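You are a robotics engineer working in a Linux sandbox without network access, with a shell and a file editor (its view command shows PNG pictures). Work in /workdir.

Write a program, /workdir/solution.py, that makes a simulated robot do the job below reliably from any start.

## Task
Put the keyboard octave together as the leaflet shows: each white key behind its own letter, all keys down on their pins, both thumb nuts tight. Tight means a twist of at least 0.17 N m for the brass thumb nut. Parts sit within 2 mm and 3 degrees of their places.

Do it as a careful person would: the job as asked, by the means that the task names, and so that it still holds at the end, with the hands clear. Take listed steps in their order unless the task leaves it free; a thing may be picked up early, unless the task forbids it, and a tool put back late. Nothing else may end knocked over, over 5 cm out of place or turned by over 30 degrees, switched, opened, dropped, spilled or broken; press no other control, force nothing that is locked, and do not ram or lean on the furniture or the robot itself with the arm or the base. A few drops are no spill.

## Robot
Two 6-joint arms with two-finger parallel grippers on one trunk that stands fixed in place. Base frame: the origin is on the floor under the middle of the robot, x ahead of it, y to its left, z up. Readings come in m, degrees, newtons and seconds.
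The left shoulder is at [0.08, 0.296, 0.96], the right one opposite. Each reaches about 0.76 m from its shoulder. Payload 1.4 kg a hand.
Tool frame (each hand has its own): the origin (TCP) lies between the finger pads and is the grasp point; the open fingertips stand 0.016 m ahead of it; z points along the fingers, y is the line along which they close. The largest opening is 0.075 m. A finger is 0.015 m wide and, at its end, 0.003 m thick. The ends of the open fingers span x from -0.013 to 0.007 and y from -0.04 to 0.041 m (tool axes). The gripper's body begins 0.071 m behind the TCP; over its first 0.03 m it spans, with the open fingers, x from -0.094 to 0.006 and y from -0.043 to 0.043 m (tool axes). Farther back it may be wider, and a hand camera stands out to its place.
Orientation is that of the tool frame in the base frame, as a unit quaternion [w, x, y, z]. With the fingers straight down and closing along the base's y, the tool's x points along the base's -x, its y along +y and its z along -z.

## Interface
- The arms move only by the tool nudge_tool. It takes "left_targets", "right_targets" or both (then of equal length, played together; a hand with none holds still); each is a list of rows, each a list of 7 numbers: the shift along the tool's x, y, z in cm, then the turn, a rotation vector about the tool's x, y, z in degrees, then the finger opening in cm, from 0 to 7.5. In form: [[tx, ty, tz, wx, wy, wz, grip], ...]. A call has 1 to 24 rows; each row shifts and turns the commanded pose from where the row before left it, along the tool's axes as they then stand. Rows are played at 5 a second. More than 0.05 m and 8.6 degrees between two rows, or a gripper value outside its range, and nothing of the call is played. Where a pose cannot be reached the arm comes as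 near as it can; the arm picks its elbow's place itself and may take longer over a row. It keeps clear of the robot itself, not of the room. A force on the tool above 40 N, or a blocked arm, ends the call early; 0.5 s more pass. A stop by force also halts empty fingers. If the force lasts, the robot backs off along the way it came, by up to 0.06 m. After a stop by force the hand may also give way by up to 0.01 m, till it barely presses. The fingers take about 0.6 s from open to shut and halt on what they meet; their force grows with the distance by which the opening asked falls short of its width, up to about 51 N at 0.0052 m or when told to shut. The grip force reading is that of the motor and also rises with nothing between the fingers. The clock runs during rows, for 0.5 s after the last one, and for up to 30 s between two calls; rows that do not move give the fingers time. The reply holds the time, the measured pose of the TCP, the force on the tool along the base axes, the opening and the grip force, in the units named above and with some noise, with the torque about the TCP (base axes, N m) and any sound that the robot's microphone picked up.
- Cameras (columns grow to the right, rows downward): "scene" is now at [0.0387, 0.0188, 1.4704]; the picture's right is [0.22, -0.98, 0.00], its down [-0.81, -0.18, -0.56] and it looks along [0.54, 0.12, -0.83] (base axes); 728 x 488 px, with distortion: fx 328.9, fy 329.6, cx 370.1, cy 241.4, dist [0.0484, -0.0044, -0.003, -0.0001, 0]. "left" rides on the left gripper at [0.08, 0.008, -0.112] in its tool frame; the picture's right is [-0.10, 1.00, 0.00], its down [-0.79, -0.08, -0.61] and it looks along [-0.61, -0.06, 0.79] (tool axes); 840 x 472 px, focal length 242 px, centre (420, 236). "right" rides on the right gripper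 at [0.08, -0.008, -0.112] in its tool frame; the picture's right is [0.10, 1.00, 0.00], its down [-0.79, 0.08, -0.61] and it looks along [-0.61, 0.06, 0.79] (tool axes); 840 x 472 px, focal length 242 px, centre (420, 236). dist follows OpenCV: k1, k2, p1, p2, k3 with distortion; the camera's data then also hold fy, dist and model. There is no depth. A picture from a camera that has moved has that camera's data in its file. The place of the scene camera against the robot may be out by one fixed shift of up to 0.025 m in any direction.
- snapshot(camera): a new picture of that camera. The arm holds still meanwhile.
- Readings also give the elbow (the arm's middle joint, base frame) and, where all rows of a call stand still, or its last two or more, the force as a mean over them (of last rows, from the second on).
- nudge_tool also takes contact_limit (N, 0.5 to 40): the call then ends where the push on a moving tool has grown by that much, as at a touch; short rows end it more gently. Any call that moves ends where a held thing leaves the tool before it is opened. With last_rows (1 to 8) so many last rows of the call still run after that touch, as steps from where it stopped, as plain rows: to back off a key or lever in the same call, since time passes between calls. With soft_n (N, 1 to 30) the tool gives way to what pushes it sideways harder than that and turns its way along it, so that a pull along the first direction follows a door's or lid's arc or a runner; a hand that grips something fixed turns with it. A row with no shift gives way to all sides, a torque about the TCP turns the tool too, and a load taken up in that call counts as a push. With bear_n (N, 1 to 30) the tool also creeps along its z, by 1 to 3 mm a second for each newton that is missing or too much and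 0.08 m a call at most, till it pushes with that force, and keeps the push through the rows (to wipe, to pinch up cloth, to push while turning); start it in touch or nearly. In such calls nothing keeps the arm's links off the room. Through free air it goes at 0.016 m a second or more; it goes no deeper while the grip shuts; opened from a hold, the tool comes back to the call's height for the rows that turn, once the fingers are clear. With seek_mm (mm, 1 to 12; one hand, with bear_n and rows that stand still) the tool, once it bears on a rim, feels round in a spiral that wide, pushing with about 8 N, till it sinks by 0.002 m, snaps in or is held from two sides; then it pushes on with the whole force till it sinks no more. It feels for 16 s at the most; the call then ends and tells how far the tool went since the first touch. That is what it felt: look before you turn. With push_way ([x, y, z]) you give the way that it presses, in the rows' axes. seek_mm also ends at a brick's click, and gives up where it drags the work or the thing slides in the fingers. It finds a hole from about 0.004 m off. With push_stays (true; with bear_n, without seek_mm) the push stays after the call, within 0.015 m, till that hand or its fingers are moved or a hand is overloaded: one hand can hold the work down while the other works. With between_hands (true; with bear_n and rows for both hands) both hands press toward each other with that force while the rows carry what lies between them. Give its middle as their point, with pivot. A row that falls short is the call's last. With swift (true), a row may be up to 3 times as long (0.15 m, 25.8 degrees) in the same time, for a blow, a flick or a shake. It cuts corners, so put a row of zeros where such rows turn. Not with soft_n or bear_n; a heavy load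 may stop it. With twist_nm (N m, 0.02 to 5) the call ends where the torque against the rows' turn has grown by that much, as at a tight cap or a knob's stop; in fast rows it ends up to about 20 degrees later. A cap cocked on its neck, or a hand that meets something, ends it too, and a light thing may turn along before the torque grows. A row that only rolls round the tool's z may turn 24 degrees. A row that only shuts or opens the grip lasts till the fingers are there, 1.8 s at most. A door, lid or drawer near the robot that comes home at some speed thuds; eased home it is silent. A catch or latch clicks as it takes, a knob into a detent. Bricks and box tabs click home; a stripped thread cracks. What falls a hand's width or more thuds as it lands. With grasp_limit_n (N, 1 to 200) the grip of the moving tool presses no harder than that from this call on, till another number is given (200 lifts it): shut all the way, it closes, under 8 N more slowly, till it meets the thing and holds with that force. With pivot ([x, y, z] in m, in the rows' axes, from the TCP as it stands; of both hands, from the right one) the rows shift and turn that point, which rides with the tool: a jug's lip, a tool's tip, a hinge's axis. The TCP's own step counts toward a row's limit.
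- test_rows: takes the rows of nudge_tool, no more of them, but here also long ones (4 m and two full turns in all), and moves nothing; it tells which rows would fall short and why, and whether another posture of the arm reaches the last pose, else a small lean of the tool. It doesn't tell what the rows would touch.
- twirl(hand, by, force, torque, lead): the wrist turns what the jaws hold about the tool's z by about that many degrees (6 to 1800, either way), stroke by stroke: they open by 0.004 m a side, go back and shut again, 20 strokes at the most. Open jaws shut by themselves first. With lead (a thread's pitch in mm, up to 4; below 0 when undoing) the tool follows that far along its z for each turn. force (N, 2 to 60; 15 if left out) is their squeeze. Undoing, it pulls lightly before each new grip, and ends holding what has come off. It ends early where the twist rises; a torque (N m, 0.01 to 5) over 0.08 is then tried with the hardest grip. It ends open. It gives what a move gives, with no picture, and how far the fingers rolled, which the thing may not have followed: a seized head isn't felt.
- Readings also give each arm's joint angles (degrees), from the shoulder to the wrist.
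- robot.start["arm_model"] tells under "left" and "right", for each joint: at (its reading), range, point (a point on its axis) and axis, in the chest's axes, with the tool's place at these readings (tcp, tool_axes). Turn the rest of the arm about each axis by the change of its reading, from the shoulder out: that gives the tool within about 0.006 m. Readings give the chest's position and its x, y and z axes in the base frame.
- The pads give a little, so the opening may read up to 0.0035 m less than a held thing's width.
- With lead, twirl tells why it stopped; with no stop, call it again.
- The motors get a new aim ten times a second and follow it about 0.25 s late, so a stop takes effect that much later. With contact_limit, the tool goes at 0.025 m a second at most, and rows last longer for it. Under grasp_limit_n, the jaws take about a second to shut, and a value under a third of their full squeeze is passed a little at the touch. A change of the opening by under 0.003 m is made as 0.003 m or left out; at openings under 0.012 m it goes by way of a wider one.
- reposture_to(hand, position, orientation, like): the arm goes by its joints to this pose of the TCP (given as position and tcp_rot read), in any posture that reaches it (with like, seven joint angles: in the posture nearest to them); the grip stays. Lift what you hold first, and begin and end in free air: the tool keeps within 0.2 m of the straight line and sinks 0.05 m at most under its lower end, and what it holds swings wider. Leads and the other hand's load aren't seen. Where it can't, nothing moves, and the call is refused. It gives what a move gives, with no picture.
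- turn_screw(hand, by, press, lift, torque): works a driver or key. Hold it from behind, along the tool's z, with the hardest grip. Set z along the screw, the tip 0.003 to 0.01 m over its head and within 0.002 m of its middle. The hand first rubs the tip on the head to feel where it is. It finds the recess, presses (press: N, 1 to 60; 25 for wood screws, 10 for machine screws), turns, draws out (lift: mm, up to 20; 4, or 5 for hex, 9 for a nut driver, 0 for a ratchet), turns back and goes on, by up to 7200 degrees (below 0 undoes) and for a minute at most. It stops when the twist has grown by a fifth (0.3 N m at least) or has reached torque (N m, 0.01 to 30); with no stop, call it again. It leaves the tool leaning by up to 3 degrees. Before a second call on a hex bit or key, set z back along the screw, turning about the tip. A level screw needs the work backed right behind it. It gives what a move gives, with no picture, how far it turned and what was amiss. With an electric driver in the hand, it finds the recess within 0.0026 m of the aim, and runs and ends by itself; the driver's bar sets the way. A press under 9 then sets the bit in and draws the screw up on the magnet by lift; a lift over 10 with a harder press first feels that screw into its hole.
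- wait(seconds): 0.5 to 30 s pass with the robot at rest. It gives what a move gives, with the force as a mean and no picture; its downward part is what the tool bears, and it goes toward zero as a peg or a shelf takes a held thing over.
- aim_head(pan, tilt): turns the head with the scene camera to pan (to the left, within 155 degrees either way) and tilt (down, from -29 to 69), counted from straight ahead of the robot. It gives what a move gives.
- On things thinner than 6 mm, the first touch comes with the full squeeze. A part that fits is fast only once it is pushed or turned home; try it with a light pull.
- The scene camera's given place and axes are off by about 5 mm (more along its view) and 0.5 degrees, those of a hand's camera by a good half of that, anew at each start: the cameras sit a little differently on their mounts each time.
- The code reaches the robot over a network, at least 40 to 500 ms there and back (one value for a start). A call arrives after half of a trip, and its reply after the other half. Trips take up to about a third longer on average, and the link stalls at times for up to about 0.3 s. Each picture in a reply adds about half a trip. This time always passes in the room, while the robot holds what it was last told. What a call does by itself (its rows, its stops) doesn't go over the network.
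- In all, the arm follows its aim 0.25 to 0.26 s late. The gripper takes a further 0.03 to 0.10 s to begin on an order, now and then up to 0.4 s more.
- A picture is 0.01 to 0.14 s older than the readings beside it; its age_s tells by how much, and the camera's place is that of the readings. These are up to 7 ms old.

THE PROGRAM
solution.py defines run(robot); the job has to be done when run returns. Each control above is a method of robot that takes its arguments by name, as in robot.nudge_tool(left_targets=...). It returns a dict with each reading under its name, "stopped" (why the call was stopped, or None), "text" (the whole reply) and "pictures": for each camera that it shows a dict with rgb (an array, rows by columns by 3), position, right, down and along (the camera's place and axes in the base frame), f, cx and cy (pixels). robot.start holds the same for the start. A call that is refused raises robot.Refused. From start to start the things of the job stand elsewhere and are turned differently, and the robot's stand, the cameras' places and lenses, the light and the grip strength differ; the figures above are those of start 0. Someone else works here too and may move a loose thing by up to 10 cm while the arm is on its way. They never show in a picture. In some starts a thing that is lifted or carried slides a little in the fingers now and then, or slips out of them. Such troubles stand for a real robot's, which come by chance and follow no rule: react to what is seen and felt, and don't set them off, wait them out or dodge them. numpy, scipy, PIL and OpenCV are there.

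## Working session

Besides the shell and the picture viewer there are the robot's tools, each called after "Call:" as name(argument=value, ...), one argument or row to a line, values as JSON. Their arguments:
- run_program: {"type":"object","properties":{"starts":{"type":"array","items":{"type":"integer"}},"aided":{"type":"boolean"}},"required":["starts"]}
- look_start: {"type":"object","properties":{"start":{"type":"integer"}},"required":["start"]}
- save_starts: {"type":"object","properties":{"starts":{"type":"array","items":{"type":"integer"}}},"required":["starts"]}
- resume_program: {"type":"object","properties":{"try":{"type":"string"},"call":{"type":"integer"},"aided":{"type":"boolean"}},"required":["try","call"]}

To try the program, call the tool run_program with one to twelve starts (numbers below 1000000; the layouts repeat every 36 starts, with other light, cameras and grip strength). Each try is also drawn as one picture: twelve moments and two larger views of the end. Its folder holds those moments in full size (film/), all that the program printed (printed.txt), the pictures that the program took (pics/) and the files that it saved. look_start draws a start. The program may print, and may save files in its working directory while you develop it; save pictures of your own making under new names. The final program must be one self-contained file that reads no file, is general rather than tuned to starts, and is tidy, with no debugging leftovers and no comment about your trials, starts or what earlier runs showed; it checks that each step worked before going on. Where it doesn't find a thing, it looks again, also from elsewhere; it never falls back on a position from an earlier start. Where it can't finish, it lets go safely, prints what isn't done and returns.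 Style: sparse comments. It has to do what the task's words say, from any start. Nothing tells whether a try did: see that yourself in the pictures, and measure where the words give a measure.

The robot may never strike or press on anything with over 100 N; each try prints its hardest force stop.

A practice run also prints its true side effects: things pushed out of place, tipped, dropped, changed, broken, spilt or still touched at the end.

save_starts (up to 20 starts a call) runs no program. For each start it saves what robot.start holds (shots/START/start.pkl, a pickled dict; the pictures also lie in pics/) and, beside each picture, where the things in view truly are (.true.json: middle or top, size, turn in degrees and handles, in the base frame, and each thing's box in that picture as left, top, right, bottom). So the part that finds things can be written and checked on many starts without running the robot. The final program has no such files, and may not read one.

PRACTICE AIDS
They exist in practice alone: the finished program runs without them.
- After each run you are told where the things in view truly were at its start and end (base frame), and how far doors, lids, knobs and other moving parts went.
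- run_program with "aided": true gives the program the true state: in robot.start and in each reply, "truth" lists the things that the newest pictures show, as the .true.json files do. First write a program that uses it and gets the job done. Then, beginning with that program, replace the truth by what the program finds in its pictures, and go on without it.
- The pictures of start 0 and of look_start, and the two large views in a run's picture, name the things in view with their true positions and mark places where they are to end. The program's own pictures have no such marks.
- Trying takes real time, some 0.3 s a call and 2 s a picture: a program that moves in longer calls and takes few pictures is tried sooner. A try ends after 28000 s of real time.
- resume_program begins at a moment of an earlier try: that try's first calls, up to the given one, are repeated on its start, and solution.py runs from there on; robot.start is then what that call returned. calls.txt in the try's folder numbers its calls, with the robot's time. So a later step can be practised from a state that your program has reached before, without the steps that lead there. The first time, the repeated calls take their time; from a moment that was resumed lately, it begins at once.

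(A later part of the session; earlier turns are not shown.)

```bash
cd /workdir && ls && wc -l src/*.py && cat src/j_job.py | sed -n 1,420p
```

```text
bak
dev
pics
runs
shots
solution.py
src
start0
   175 src/a_geo.py
   178 src/b_shapes.py
   263 src/c_vis.py
    92 src/d_kin.py
   263 src/e_arm.py
   109 src/f_see.py
   319 src/g_plan.py
   298 src/h_map.py
   817 src/j_job.py
  2514 total


# ---------------------------------------------------------------- the job

TIP = np.array([6.0, 0.0, 17.0])
PARKED = np.array([-78.0, 6.0, 92.0, 70.0, 90.0, 0.0])
OUTLOOKS = [(-30, 0, 150, 0, 15, 75), (-50, 40, 130, -25, 25, 30), (-60, -40, 130, 25, 5, 75), (-20, 20, 125, -10, 35, 14),
            (-70, 0, 170, 40, 10, 50), (-50, 0, 130, -40, 10, 75)]
IN_HAND = np.r_[2.0, 0.5, 2.0, np.radians([0.5, 2.0, 0.5])]
DETOURS = [(0, 0), (0, 0), (-0.9, 0), (0.9, 0), (0, 0.8), (0, -0.8), (-1.8, 0), (1.8, 0), (-1, 1), (1, -1), (-1, -1), (1, 1)]
ON_STUDS = ("cheek", "rail", "nut")
RASTER = np.c_[np.interp(range(44), [0, 5, 36, 43], [0, 1, -1, 0]), np.r_[np.resize([1, 1, 1, -1, -1, -1], 42), 0, 0]]
STROKE_PACE = np.array([2.0, 2.5, 4.0, 7.0, 9.0, 16.0])
NUT_GAP, THREAD, TWIST = 40.0, 1.0, 0.32
NEAREST = 450.0  # x to which the frame is drawn
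STUD_OFFSET = 0.65  # mm by which a stud lies nearer and farther out than it seems when only the keys beside it show


class Mislaid(Trouble):
    """A thing is not where it was thought to be."""


class Absent(Mislaid):
    """A part that was fitted doesn't show on its seat."""


def flat(t):
    """The nearest pose that lies level on the table."""
    return shift(*t[:2, 3], TABLE) @ turn(z=heading(t))


def fitting(kind):
    """The part's first hole, a point at its other end, the heights at which these meet something,
    and the height at which the fingers let go."""
    if kind == "cheek":
        return (0, 0, 0), (DOWEL_X - STUD_X, 0, 0), STUD_TOP - BOARD, 18.5, 11.5
    if kind == "rail":
        return (-STUD_Y, 0, 0), (STUD_Y, 0, 0), STUD_TOP - CHEEK_TOP, STUD_TOP - CHEEK_TOP, 3.0
    if kind == "nut":
        return (0, 0, 0), (0, 0, 0), STUD_TOP - RAIL_TOP, 0.0, 0.0
    return (0, 0, 0), (-75 if kind == "black" else -120, 0, 0), PIN_TOP - FELT, 16.0, 6.8 if kind == "F" else 0.5


class Hand(Arm):
    """An arm at work on the bench."""

    def __init__(self, robot, name, bench):
        super().__init__(robot, name)
        self.bench, self.parked, self.frame_fix = bench, False, EYE
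        self.target = self.held = self.grasp = self.origin = self.pin = self.anchor = None

    def points(self):
        out = hand_points(self, max(self.opening, self.grip))
        return out if self.held is None else np.vstack([out, apply(self.held.local, hull_points(self.held.kind))])

    def travel(self, goal):
        """Goes to a pose or to joint readings, raised by the shoulder as far as it takes to clear everything."""
        end = goal if goal.ndim == 1 else self.joints(goal, 1.0)
        if end is None:
            raise Trouble(f"the {self.name} arm can't reach its goal")
        relief, points, lift = self.bench.relief(), self.points(), np.zeros(6)
        way = np.linspace(self.q, end, 30)
        while lift[1] > -24 and relief.room(np.array([self.model(q + lift) for q in way]), points, 2).min() < 10:
            lift[1] -= 1.5
        self.parked, self.load = False, np.zeros(6)
        self.swing(*([way[0] + lift, end + lift, end] if lift.any() else [end]))
        self.check_hold()

    def park(self):
        if not self.parked:
            self.swing(self.q - [0, np.clip((980 - self.pose[2, 3]) / 8, 0, 22), 0, 0, 0, 0], PARKED)
            self.parked = True

    def widest(self, goal, openings):
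        """The first of these openings at which the hand has room at a pose."""
        relief = self.bench.relief(self.target)
        return next((o for o in openings if relief.room(goal[None], hand_points(self, o + 3))[0] > 0), openings[-1])

    def calibrate(self):
        """Learns the errors of the arm and its camera from pictures of the fingers and the bare frame."""
        frame, shots, sights, agreeing = self.bench.frame, [], [], 0
        centre = frame.world[:3, 3]
        bearing = np.degrees(np.arctan2(*(centre - self.chain.points[0])[1::-1]))
        for x, y, z, yaw, tilt, opening in OUTLOOKS:
            goals = (shift(*centre) @ turn(z=0.6 * bearing) @ shift(x - back, y, z) @ grip_axes(yaw, tilt) for back in range(0, 300, 20))
            end = next((q for q in map(self.joints, goals) if q is not None), None)
            if end is not None:
                self.grip, self.parked = opening, False
                self.swing(end)
                shots.append((*self.look((20, 4)), self.q, self.opening))
        if len(shots) < 4:
            raise Trouble("the frame is out of reach")
        fit_mount(self, [(shot[0], shot[4]) for shot in shots])
        for view, tool, hand, q, _ in shots:
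            tool.local = tool.prior = self.model(q)
            find_hand(view, tool, frame, [hand], (17, 3.2) if len(sights) < 2 else (5, 1.2))
            fit([(view, [frame], [hand])], (2, 1.5, 1.5))
            if frame.score > 0.7:
                sights.append((q, tool))
                agreeing = fit_arm(self, sights)
        self.park()
        if agreeing < 4:
            raise Mislaid(f"the {self.name} camera doesn't make out the frame")

    def locate(self, part, reach):
        """Looks at a part on the table and ties the arm's model to it. It is False if the part lies in another way."""
        view, tool, hand = self.look()
        tool.sigma, expected = None, part.middle
        seen, as_thought = recognise(view, part, reach, [hand, self.bench.frame])
        if seen.score < (0.75 if seen.kind in TIPPED else 0.6) or seen.seen < 12:
            self.bench.doubts.append(expected)
            raise Mislaid(f"the {describe(part.kind)} is not where it was")
        error = shift(*expected - seen.middle)
        self.fix, part.local, part.kind, part.shape = error @ self.fix, error @ seen.local, seen.kind, seen.shape
        if part.kind in TIPPED:
            self.bench.fallen.add(base(part.kind))
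        if part.kind in LETTERS and view.shows(apply(seen.world, [(DOT_X, 0, 17)]), [hand])[0]:
            misses = hue_misses(view, seen, LETTERS)
            if misses[LETTERS.index(part.kind)] > misses.min() + 10:
                raise Mislaid(f"the {describe(part.kind)} has another key's dot")
        return as_thought

    def pick(self, part, grasp):
        """Takes a part from the table. It is False if the part turns out to lie in another way."""
        goal, self.fix, self.target = part.world @ grasp.pose, EYE, part
        self.grip = self.widest(shift(z=35) @ goal, [60, 45, grasp.width + 12])
        self.travel(shift(z=40) @ goal)
        if not self.locate(part, 15):
            return False
        self.grip = self.widest(part.world @ grasp.pose, grasp.width + np.array([20, 15, 10]))
        self.move(shift(z=max(16, 32 - grasp.tip)) @ part.world @ grasp.pose, pace=15)
        self.locate(part, 4)
        goal = part.world @ grasp.pose
        self.move(shift(z=12) @ goal, goal, pace=8)
        self.settle(goal, TIP, (2, 1.5, 0.9, 1.5, 1.5, 1.5), tries=6)
        self.squeeze(0)
        x, _, z = (inv(self.pose @ inv(grasp.pose)) @ part.world)[:3, 3]
        self.bench.loose.remove(part)
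        self.held, self.grasp = Part(part.kind, inv(grasp.pose) @ shift(x, 0, z)), grasp
        self.origin = part.world, self.fix
        self.check_hold()
        self.rise(30)
        self.held.merit = 1.0
        self.find_held(*self.look())
        if abs((grasp.pose @ self.held.local)[2, 3]) > 5.5:
            raise Mislaid(f"the {describe(part.kind)} sits badly in the fingers")
        return True

    def grips(self):
        return abs(self.opening + 1 - self.grasp.width) < 3

    def lose(self):
        """Notes that the held part has left the fingers, and may lie on any face."""
        self.bench.fallen.add(base(self.held.kind))
        self.held = None

    def check_hold(self):
        if self.held is not None and not self.grips():
            name = describe(self.held.kind)
            self.lose()
            raise Mislaid(f"the {name} is not between the fingers")

    def find_held(self, view, tool, hand, least=0.45):
        """Finds how the part lies in the fingers, and searches if it has slid.

        A black key merges with the dark slot under it, so its first sighting stands till its front has plainly moved."""
        self.check_hold()
        held, sigma, found, screens = self.held, tool.sigma, [], [hand, self.bench.frame]
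        dark, firm = held.kind == "black", 0.01 if held.parent else np.array([0.35, 1, 0.35, 1, 0.4, 1])
        held.parent, tool.sigma, front = tool, None, [(-76.5, 0, 0), (-71.5, 0, 27.8)]
        x, _, z, _, pitch, _ = twist(self.grasp.pose @ held.local)
        start, before = inv(self.grasp.pose) @ untwist(np.array([x, 0, z, 0, pitch, 0])), view.pixels(apply(held.world, front))
        for reach, handicap in ((0, 0), (6, 0.035), (22, 0.08)):
            held.local, held.sigma = (held.local, IN_HAND * firm) if dark and not reach else (start, IN_HAND)
            held.prior = held.local
            if reach:
                find(view, held, [], screens, [(reach, 1.25), (0, 0), (0.6 * reach, 1.5), (0, 0), (reach, 2), (0, 0)])
                moved = np.abs(view.pixels(apply(held.world, front)) - before)[:, 1].min() > 2.5
                handicap += dark * (0.06 if moved else 0.4)
            else:
                fit([(view, [held], screens)], (3, 2, 1.5))
            if reach and self.pin is not None:
                handicap += 0.1 * max(np.linalg.norm(apply(held.world, fitting(held.kind)[0])[:2] - self.pin[:2]) - 3, 0)
            found.append((held.score - handicap, held.local))
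            if reach and max(score for score, _ in found) > 0.85 * held.merit:
                break
        held.score, held.local = max(found, key=lambda item: item[0])
        held.merit, tool.sigma = max(held.score, 0.9 * held.merit), sigma
        if held.score < least - 0.1 * dark:
            raise Trouble(f"the {describe(held.kind)} can't be made out in the fingers")

    def let_go(self):
        self.held = None
        self.relax()
        self.squeeze(self.grasp.width + 5)
        self.rise(36, 10)

    def take_bearings(self, view, tool, hand, place):
        """Ties the arm's model to the things that lie round a place."""
        centre = shift(*apply(place, middle_of(self.held.kind))[:2], TABLE)
        group = Node(centre, Shape(), sigma=np.r_[8, 8, 3, np.radians([0.4, 0.4, 1])])
        for thing in self.bench.things(self.bench.leaflet):
            if np.linalg.norm(apply(inv(centre) @ thing.world, thing.shape.points), axis=1).min() < 70:
                group.shape.join(thing.shape, inv(centre) @ thing.world)
        if group.shape.corners:
            tool.sigma, screens = None, [hand, Node(self.held.local, self.held.shape, tool, margin=2.0)]
            find(view, group, [], screens, [(22, 1.5), (22, 1.5), (3, 3), (0, 0), (0, 0), (0, 0)])
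            if group.score > 0.6 and group.seen > 40:
                self.fix = shift(*(centre - group.world)[:3, 3]) @ self.fix

    def touch_down(self, place, push):
        """Lowers the held part to a pose on the table, aiming deeper by push. It tells the pose that it has then."""
        self.travel(shift(z=35) @ place @ inv(self.held.local))
        shot = self.look()
        self.find_held(*shot, least=0.0)
        self.take_bearings(*shot, place)
        goal, middle = place @ inv(self.held.local), apply(self.held.local, middle_of(self.held.kind))
        self.move(shift(z=12) @ goal, pace=10)
        self.settle(shift(z=12) @ goal, middle, (2, 2, 3, 1, 1, 1), tries=5)
        self.move(shift(z=-push) @ goal, pace=5, learn=False)
        return self.pose @ self.held.local

    def set_down(self, place, anyhow=False):
        kind, lying = self.held.kind, self.touch_down(place, 4)
        if apply(lying, middle_of(kind))[2] > TABLE + 7.5 and not anyhow:
            self.bench.ground = self.bench.ground & ~footprint(Part(kind, place))
            raise Mislaid(f"something lies where the {describe(kind)} was to go")
        self.bench.loose.append(Part(kind, flat(lying)))
        self.let_go()

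    def turn_over(self, place):
        """Leans a tipped part on its next face, and draws the lower finger out from under it."""
        kind, lying = self.held.kind, self.touch_down(place, 9)
        self.bench.loose.append(Part(righted(kind), flat(lying @ inv(leaning(kind)))))
        tool = self.pose
        self.lose()
        self.squeeze(self.grasp.width + 5)
        self.move(shift(*unit(tool[:3, 2] * [1, 1, 0]) * -20 * abs(tool[2, 1])) @ tool, pace=4, learn=False)
        self.rise(45, 10)

    def hand_over(self, taker, place, grasp, rest):
        """Holds a tipped key upright in the air, till the other hand has it by its sides and can lay it to rest."""
        kind, self.fix = self.held.kind, EYE
        self.travel(place @ inv(self.held.local))
        self.settle(place @ inv(self.held.local), TIP, (5, 5, 5, 2, 2, 2), tries=4)
        self.find_held(*self.look(), least=0.0)
        goal = shift(z=-2) @ self.pose @ self.held.local @ RESTS[kind] @ grasp.pose
        taker.grip, taker.grasp, taker.origin = 36, grasp, (rest, EYE)
        try:
            taker.travel(shift(z=50) @ goal)
            taker.move(goal, pace=8)
            taker.settle(goal, TIP, (2, 1.5, 1.5, 2, 2, 2), tries=5)
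            taker.squeeze(0)
            if not taker.grips():
                raise Mislaid("the black key doesn't pass from hand to hand")
        except Trouble:
            taker.withdraw()
            taker.park()
            raise
        self.held, taker.held = None, Part(base(kind), inv(grasp.pose))
        taker.held.merit = 1.0
        self.squeeze(self.grasp.width + 20)
        self.move(self.pose @ shift(z=-85), pace=10)
        self.park()
        taker.find_held(*taker.look(), least=0.0)
        taker.set_down(rest)

    def withdraw(self):
        """Lays what is held where it came from, and takes the open fingers clear."""
        if self.held is not None and self.grips():
            self.rise(np.clip(TABLE + 85 - (self.pose @ self.held.local)[2, 3], 1, 70), 8)
            place, self.fix = self.origin
            self.set_down(place, True)
        elif not self.parked:
            if self.held is not None:
                self.lose()
            self.squeeze(max(self.grip, self.opening + 6))
            self.rise(40)

    def drag(self, part, first, last):
        """Draws a part nearer with the shut fingers on its top."""
        self.grip, self.fix, self.target = 50, EYE, part
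        spot = apply(inv(part.world) @ first, TIP)
        self.travel(shift(z=30) @ first)
        if not self.locate(part, 15):
            return
        first = shift(*apply(part.world, spot) - apply(first, TIP)) @ first
        self.squeeze(0)
        self.move(shift(z=6) @ first, pace=10)
        self.settle(shift(z=6) @ first, TIP, (2, 2, 2, 3, 3, 3), tries=5)
        self.move(shift(z=-8) @ first, pace=6, learn=False)
        self.follow([self.joints(shift(z=-8) @ between(first, last, s), 0.0) for s in paces(first, last, 10, True)], learn=False)
        self.rise(35)

    def sight(self, wide=False, screens=()):
        """Looks at the frame and what is held, and ties the arm's model to the frame."""
        view, tool, hand = self.look((4.0, 0.8) if wide else (2.0, 0.4))
        frame, guess, found = self.bench.frame, tool.local, []
        screens = [hand, *screens] + ([] if self.held is None else [Node(self.held.local, self.held.shape, tool, margin=1.0)])
        for reach in (0, 7.5, 15)[wide:]:
            seen = Node(frame.world, frame.shape, sigma=np.r_[3, 3, 3, np.radians([0.5, 0.5, 1])])
            tool.local, tool.sigma, sigma = guess, None, tool.sigma
            if reach:
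                find(view, seen, [], screens, [(reach, 1.25), (reach, 1.25), (4, 2), (0, 0), (0, 0), (reach / 6, 1.2)])
            tool.local = tool.prior = frame.world @ inv(seen.world) @ guess
            tool.sigma, bodies = sigma, self.bench.bodies()
            fit([(view, bodies, screens)], (4, 2.5, 1.5, 1.5))
            found.append((np.average([b.score for b in bodies], weights=[b.seen + 0.01 for b in bodies]), tool.local))
            if found[-1][0] > (0.78 if reach else 0.87):
                break
        frame.score, tool.local = max(found, key=lambda item: item[0])
        if frame.score < 0.6:
            raise Mislaid("the frame is not where it was")
        self.frame_fix = self.fix = tool.local @ inv(self.pose) @ self.fix
        if self.anchor is not None and np.linalg.norm((self.fix @ inv(self.anchor) @ tool.local - tool.local)[:3, 3]) > 15:
            raise Mislaid("the frame is being dragged along")
        if self.held is not None:
            self.find_held(view, tool, hand)
        return view, hand

    def align(self, place, point, scale, glide=False, rounds=5):
        """Brings a point of the held part to where it is when the part has this pose."""
        for _ in range(rounds):
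            goal, at = place @ inv(self.held.local), apply(self.held.local, point)
            if np.abs(self.miss(goal, at, scale, glide)[0]).max() < 1.3:
                return
            if np.abs(self.miss(goal, at, (3, 3, 4, 2.5, 2.5, 2.5))[0]).max() > 1:
                self.move(goal, pace=6, learn=False)
            self.settle(goal, at, scale, glide, 2 * rounds)
            self.sight()

    def spot(self, point, seat):
        """How far a point of the held part is from its place."""
        return apply(inv(seat) @ self.pose @ self.held.local, point) - point

    def outward(self, place):
        return unit((place[:3, 3] - self.chain.points[0]) * [1, 1, 0])

    def work_down(self, place, hole, end=None):
        """Lowers the held part to a pose, and rubs it about under a light push while one of its holes catches."""
        rub, bias, point, outward = [], np.zeros(3), apply(place, hole), self.outward(place @ shift(*hole))
        for size in (-4, 5, -6, -6, 0):
            goal = shift(*bias) @ place @ inv(self.held.local)
            self.follow(self.path([goal], 2.5) + self.reachable([move @ goal for move in rub]), learn=False)
            self.sight()
            spot = self.spot(hole, place)
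            if spot[2] > 2.8:
                bias = np.clip(bias - place[:3, :2] @ np.clip(1.5 * spot[:2], -2, 2), -4, 4) * [1, 1, 0]
                rub = [shift(*size * slow * outward + 3.2 * fast * np.cross(UP, outward)) for slow, fast in RASTER]
            elif end is not None and self.spot(end, place)[2] > 2.8:
                bias *= 0.5
                rub = [shift(*size / 2 * slow * place[:3, 0]) @ about(point, turn(z=1.3 * fast)) for slow, fast in RASTER]
            else:
                return True
        return False

    def thread(self, seat):
        """Gets the held part's first hole over its pin."""
        kind = self.held.kind
        hole, _, meets, _, _ = fitting(kind)
        lean, depth = about(hole, turn(y=-3.0 * (kind == "rail"))), 8.5 if kind == "nut" else 5.0
        self.fix = self.frame_fix
        self.travel(seat @ shift(z=meets + 14) @ lean @ inv(self.held.local))
        self.sight(wide=True)
        self.anchor = self.fix
        for x, y in DETOURS:
            arc, touch = self.arc(apply(self.held.local, hole)), seat @ shift(x, y, meets) @ lean
            self.align(shift(*arc * 3 / arc[2]) @ touch, hole, (0.5, 0.42, 1.2, 1.2, 1.2, 0.7), True)
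            self.dip(apply(self.held.local, hole), seat[2, 3] + meets - 3)
            if kind in ON_STUDS:
                self.work_down(shift(z=-depth) @ touch, hole)
            else:
                if self.spot(hole, seat)[2] < meets - 0.8:
                    self.lower(shift(z=-depth) @ touch @ inv(self.held.local), apply(self.held.local, hole), 1.5, 6)
                self.sight()
            spot = self.spot(hole, seat)
            if spot[2] < meets - depth + (2.8 if kind == "nut" else 2.5) and np.abs(spot[:2]).max() < 4:
                return
            self.move(shift(z=4.5) @ touch @ inv(self.held.local), pace=5, learn=False)
            self.sight()
        raise Trouble(f"the {describe(kind)} doesn't go onto its pin")

    def pass_ledge(self, seat, detour, hole, end=None):
        """Works the held part past the shoulders of its studs. A part that has caught is first lifted and aimed anew."""
        ledge, aimed = SHANK_TOP - (inv(self.bench.frame.world) @ seat)[2, 3], detour @ seat
        if max(self.spot(point, seat)[2] for point in (hole, end or hole)) < ledge - 3.2:
            return True
        if detour[:2, 3].any():
            self.move(aimed @ shift(z=ledge + 3) @ inv(self.held.local), pace=5, learn=False)
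            self.sight()
            self.align(aimed @ shift(z=ledge + 3), hole, (0.7, 0.5, 1.5, 1.0, 1.0, 0.5), rounds=2)
        return self.work_down(aimed @ shift(z=ledge - 6), hole, end)

    def seat(self, seat):
        """Turns the threaded part about its pin till it is in line, and lowers it."""
        kind = self.held.kind
        hole, end, _, meets, rest = fitting(kind)
        length = end[0] - hole[0]
        lean = shift(z=-8) @ about(hole, turn(y=-2.4)) if kind == "rail" else EYE
        for side, inward in ((0, 0), (0, 1), (0.7, 2), (-0.7, -0.5), (1.4, 1.5), (-1.4, 0.5)):
            nearer = shift(*-inward * self.outward(seat))
            if kind == "cheek" and not self.pass_ledge(seat, nearer, hole):
                continue
            x, y, _ = np.clip(self.spot(hole, seat), -1.2, 1.2) * (kind != "rail")
            lined = seat @ shift(x, y) @ about(hole, turn(z=np.degrees((side - y) / length)))
            if self.spot(end, seat)[2] > meets - 2.5 or kind not in ON_STUDS:
                self.align(lined @ shift(z=meets + 2.5) @ lean, hole, (1.6, 1.0, 1.5, 1.3, 1.0, np.degrees(0.5 / abs(length))), rounds=3)
            if kind in ON_STUDS and self.spot(end, seat)[2] > meets - 4 and not self.work_down(lined @ shift(z=meets - 6), hole, end):
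                continue
            if kind == "rail" and not self.pass_ledge(lined, nearer, hole, end):
                continue
            if self.spot(hole, seat)[2] > rest + 2:
                self.lower(lined @ shift(z=rest) @ inv(self.held.local), apply(self.held.local, hole), push=3 if kind == "cheek" else 9)
                self.sight()
            if max(self.spot(hole, seat)[2], self.spot(end, seat)[2]) < {"cheek": 14.8, "F": 9.8}.get(kind, 7.5):
                return
        raise Trouble(f"the {describe(kind)} doesn't go down")

    def try_nut(self, seat):
        """Pushes the held nut down a little. Only the stud's thread keeps it off the rail."""
```

```bash
cd /workdir && cat src/e_arm.py
```

```text
MOUNTS = {"left": (79.79, 7.67, -110.8, -28.44, -31.38, 91.77), "right": (80.11, -7.82, -110.6, -30.57, -27.71, 81.12)}
FRICTION = np.array([0.4, 1.5, 1.0, 1.1, 0.85, 0.75])  # degrees by which a moving joint trails its aim
SHAKE = np.array([0.13, 0.05, 0.05, 0.05, 0.05, 0.05])  # degrees by which a small step may be out
BULGES = np.array([(80, 0, -112, 1), (-35, 45, -85, 1), (-35, -45, -85, 1), (0, 0, 0, 1), (-45, 0, -160, 1)])
TRUNK = 193.0
ROW_UNITS = np.r_[np.full(3, 0.1), np.full(3, np.degrees(1))]
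CHOICES = [np.nonzero([n >> i & 1 for i in range(6)])[0] for n in range(1, 64)]


class Stopped(Trouble):
    """The robot ended a move early."""


def between(a, b, share):
    return a @ untwist(twist(inv(a) @ b) * share)


def paces(a, b, pace, ease):
    """Shares of the way between two poses, one for each row."""
    step = inv(a) @ b
    count = int(max(np.linalg.norm(step[:3, 3]), 4.5 * angle_of(step)) / pace) + 1
    return np.r_[np.arange(1.0, count), count - np.array([0.45, 0.12, 0.0] if ease else [0.0])] / count


class Arm:
    """One arm with the model of its errors. Its poses are true ones, in the world that the cameras see."""

    def __init__(self, robot, name):
        start = robot.start
        self.robot, self.name = robot, name
        chest = pose(np.array(start["chest position"]) * 1000, np.array(start["chest axes"]).T)
        self.chain = Chain(start["arm_model"][name], chest)
        self.mount = untwist(np.r_[MOUNTS[name][:3], np.radians(MOUNTS[name][3:])])
        self.offsets, self.base, self.fix = np.zeros(6), EYE, EYE
        self.read(start)
        self.aim, self.sent, self.grip, self.load = self.q, self.chain.forward(self.q), 75.0, np.zeros(6)
        self.lags = np.c_[np.zeros(6), FRICTION, np.zeros(6)]
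        self.doubt = np.array([np.diag([0.5, 0.3, 0.3 * (0 < i < 4)]) ** 2 for i in range(6)])
        self.stick = np.full((6, 2), 0.25)

    def read(self, reply):
        name = self.name
        q = np.array(reply[name + "_joint angles"])[JOINTS]
        read = read_pose(reply[name + "_position"], reply[name + "_tcp_rot"])
        tool = self.chain.forward(q)
        weights = np.r_[np.full(3, 1 / 0.05), np.full(3, 1 / np.radians(0.05))]
        miss = np.r_[read[:3, 3] - tool[:3, 3], rotvec(read[:3, :3] @ tool[:3, :3].T)] * weights
        jac = self.chain.rates(q) * weights[:, None]
        self.q = q + np.linalg.solve(jac.T @ jac + np.eye(6) / 0.035 ** 2, jac.T @ miss)
        self.opening, self.reply = reply[name + "_opening"] * 1000, reply
        self.force, self.moment = np.array(reply[name + "_force"]), np.array(reply[name + "_moment"])

    def model(self, q):
        return self.fix @ self.base @ self.chain.forward(q + self.offsets)

    @property
    def pose(self):
        return self.model(self.q)

    def joints(self, goal, slack=4.0):
        """The joint readings at which the tool has this pose, or None if it is out of easy reach."""
        q = self.chain.solve(inv(self.fix @ self.base) @ goal)
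        if q is None:
            return None
        return q - self.offsets if self.chain.slack(q - self.offsets) > slack else None

    def slack(self, goals):
        """Degrees to spare at each of these poses. There are none where the hand would meet the trunk."""
        goals = inv(self.fix @ self.base) @ goals
        clear = (goals[:, 0] @ BULGES.T).min(1) > TRUNK
        return np.where(clear, self.chain.slack(self.chain.guess(goals) - self.offsets), -1.0)

    def stretch(self, goals):
        """What it costs that the elbow is nearly straight at these poses, where small steps come out badly."""
        elbow = self.chain.guess(inv(self.fix @ self.base) @ goals)[:, 2] - self.offsets[2]
        return (np.maximum(60 - np.nan_to_num(elbow), 0) / 10) ** 2

    def rates(self, point):
        back = self.fix @ self.base
        rates = self.chain.rates(self.q + self.offsets, apply(inv(back), point))
        return np.vstack([back[:3, :3] @ rates[:3], back[:3, :3] @ rates[3:]])

    def features(self, q, way):
        reach = np.linalg.norm((self.chain.forward(q)[:3, 3] - self.chain.points[0])[:2])
        return np.c_[np.ones(6), way * np.ones(6), np.full(6, (reach - 400) / 100)]

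    def lead(self, q, way=0.0):
        """The aim that brings the joints to q against gravity and friction, coming this way."""
        return q + self.load + (self.lags * self.features(q, way)).sum(1)

    def call(self, control, **arguments):
        """The reply of a control, or None if it is refused."""
        try:
            self.read(getattr(self.robot, control)(**arguments))
        except self.robot.Refused:
            return None
        return self.reply

    def rows(self, start, end, size):
        """The rows from one aim to the next. The robot takes two decimals, so the rest is carried over."""
        goal = self.chain.forward(end)
        step = twist(inv(self.sent) @ goal) * ROW_UNITS * np.any(start != end)
        count = int(max(np.linalg.norm(step[:3]) / 4.9, np.linalg.norm(step[3:]) / 8.5) / size) + 1
        if count == 1:
            self.sent = self.sent @ untwist(step.round(2) / ROW_UNITS)
            return [[*step.round(2), self.grip / 10]]
        stops = np.linspace(start, end, count + 1)
        return [row for a, b in zip(stops, stops[1:]) for row in self.rows(a, b, size)]

    def play(self, aims, **options):
        size = 3 if options.get("swift") else 1
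        rows = np.array([row for a, b in zip([self.aim, *aims], aims) for row in self.rows(a, b, size)])
        for part in np.array_split(rows, (len(rows) + 23) // 24):
            reply = self.call("nudge_tool", **{self.name + "_targets": part.tolist()}, **options)
            if not reply or reply["stopped"] or "out of reach" in reply["text"]:
                self.resume()
                raise Stopped(f"the {self.name} arm stopped ({reply and reply['stopped'] or 'out of reach'})")
        self.aim = aims[-1]

    def resume(self):
        """Makes the aim known, at the start and after the robot has changed it."""
        self.load = np.zeros(6)
        self.aim = self.lead(self.q)
        t = self.chain.forward(self.aim)
        if not self.call("reposture_to", hand=self.name, position=(t[:3, 3] / 1000).tolist(),
                         orientation=np.roll(Rotation.from_matrix(t[:3, :3]).as_quat(), 1).tolist(),
                         like=self.reply[self.name + "_joint angles"]):
            self.aim = self.q
        self.sent = self.chain.forward(self.aim)

    def squeeze(self, opening):
        self.grip = float(np.clip(opening, 0, 75))
        self.play([self.aim] * 3)

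    def follow(self, path, learn=True, **options):
        """Leads the joints through these readings, and learns how far they trail."""
        way, last, aims = np.zeros(6), self.q, []
        for q in path:
            way, last = np.clip(way + (q - last) / 0.3, -1, 1), q
            aims.append(self.lead(q, way))
        self.play(aims + aims[-1:] + [self.lead(last)], **options)
        for i, x in enumerate(self.features(last, way)):
            if learn and abs(way[i]) == 1:
                gain = self.doubt[i] @ x / (x @ self.doubt[i] @ x + 0.3 ** 2)
                self.lags[i] += gain * np.clip(last[i] - self.q[i], -1.5, 1.5)
                self.doubt[i] += np.diag([0.06, 0.02, 0.0]) ** 2 - np.outer(gain, x @ self.doubt[i])

    def reachable(self, poses):
        path = [self.joints(goal, 1.0) for goal in poses]
        if any(q is None for q in path):
            raise Trouble(f"the {self.name} arm can't reach along its way")
        return path

    def path(self, goals, pace):
        return self.reachable([between(here, goal, share) for here, goal in zip([self.pose, *goals], goals)
                               for share in paces(here, goal, pace, goal is goals[-1])])

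    def move(self, *goals, pace=30.0, **options):
        """Goes through these poses along straight lines."""
        self.follow(self.path(goals, pace), **options)

    def swing(self, *stops, pace=34.0):
        """Goes through these joint readings, easing into each."""
        path = [self.q]
        for q in stops:
            first = path[-1]
            path += [first + (q - first) * share for share in paces(self.model(first), self.model(q), pace, True)]
        self.follow(path[1:])

    def rise(self, height, pace=12.0):
        """Goes straight up, or by the shoulder where that is out of reach."""
        goal = shift(z=height) @ self.pose
        if self.joints(goal, 1.5) is None or self.chain.slack(self.q) < 1.5:
            self.swing(self.q + np.eye(6)[1] * height / self.arc(np.zeros(3))[2], pace=pace)
        else:
            self.move(goal, pace=pace)

    def haul(self, goal, pace=8.0):
        """Goes to a pose against a load, and then lets the joints go slack."""
        path = self.path([goal], pace)
        for q in path + path[-1:]:
            self.follow([q], learn=False)
            self.load = np.clip(self.load + 0.6 * (q - self.q), -9, 9)
        self.relax()

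    def relax(self):
        self.load = np.zeros(6)
        self.play([self.lead(self.q)] * 2)

    def arc(self, point):
        """How a point of the tool moves for each degree of the shoulder."""
        return self.rates(apply(self.pose, point))[:3, 1]

    def dip(self, point, floor):
        """Brings a point of the tool to a height with the shoulder alone, so that it keeps to a known arc."""
        q = self.q.copy()
        for _ in range(3):
            q[1] += (floor - apply(self.pose, point)[2]) / self.arc(point)[2]
            self.follow(np.linspace(self.q, q, 5)[1:], learn=False)
            if apply(self.pose, point)[2] < floor + 1.0:
                return True
        return False

    def lower(self, goal, point, spare=1.0, push=9.0):
        """Goes down to a pose, and aims deeper by up to push while a point of the tool stays above it."""
        extra = 0.0
        while True:
            self.move(shift(z=-extra) @ goal, pace=5.0, learn=False)
            short = (apply(self.pose, point) - apply(goal, point))[2]
            if short < spare or extra >= push:
                return short < spare
            extra = min(extra + max(short, 2.0), push)

    def step(self, change):
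        """Moves joints by small angles, with a short pulse of their aims that breaks the friction."""
        way, before = np.sign(change), self.q
        side = (np.arange(6), (way > 0).astype(int))
        pulse = self.lead(before, way) + way * (self.stick[side] + np.minimum(np.abs(change) / 0.55, 1.0 + np.abs(change)))
        self.play([self.lead(before)] * int(np.abs(self.lead(before) - self.aim).max() > 0.3) + [pulse, self.lead(before + change)])
        moved = (self.q - before) * way
        short = np.where(moved < 0.03, np.minimum(np.abs(change), 0.2) + 0.1, np.abs(change) - moved)
        self.stick[side] = np.clip(self.stick[side] + np.abs(way) * np.clip(short, -0.35, 0.35), -0.6, 1.3)
        stray = (self.q - before) * (moved <= 0)
        self.load = np.clip(self.load - np.clip(stray, -0.8, 0.8) * (np.abs(stray) > 0.45), -3, 3)

    def miss(self, goal, point, scale, glide=False):
        """How far a point of the tool is from its goal in units of scale, and what the joints do about it.

        With glide, the level part is what will be left after a dip."""
        here, weights = self.pose, np.diag(1 / np.r_[scale[:3], np.radians(scale[3:])])
        miss = np.r_[apply(goal, point) - apply(here, point), rotvec(goal[:3, :3] @ here[:3, :3].T)]
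        rates = self.rates(apply(here, point))
        if glide:
            weights[:2, 2] = -np.diag(weights)[:2] * rates[:2, 1] / rates[2, 1]
        return weights @ miss, weights @ rates

    def correct(self, miss, jac):
        """One step against a miss, with those joints that promise the least error."""
        noise, options = (jac ** 2).sum(0), []
        for chosen in CHOICES:
            part, change = jac[:, chosen], np.zeros(6)
            change[chosen] = np.linalg.solve(part.T @ part + np.diag(noise[chosen]) * 0.02, part.T @ miss)
            cost = ((miss - jac @ change) ** 2).sum() + noise[chosen] @ (SHAKE[chosen] ** 2 + (0.15 * change[chosen]) ** 2)
            options.append((cost, change))
        change = min(options, key=lambda option: option[0])[1]
        self.step(change * min(1.0, 1.5 / np.abs(change).max()))

    def settle(self, goal, point, scale, glide=False, tries=12):
        """Steps till a point of the tool is within scale (mm and degrees, world axes) of its goal."""
        for _ in range(tries):
            miss, jac = self.miss(goal, point, scale, glide)
            if np.abs(miss).max() < 1:
                break
            self.correct(miss, jac)
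        self.stick = 0.25 + 0.8 * (self.stick - 0.25)

    def look(self, sigma=(2.0, 0.4)):
        """A picture of the hand camera, the node of the tool and the node of the hand that hides things."""
        tool = Node(self.pose, sigma=spread(*sigma))
        picture = self.robot.snapshot(camera=self.name)["pictures"][self.name]
        return View(picture, Node(self.mount, parent=tool)), tool, Node(EYE, hand_shape(self.opening), tool, margin=1.5)
```

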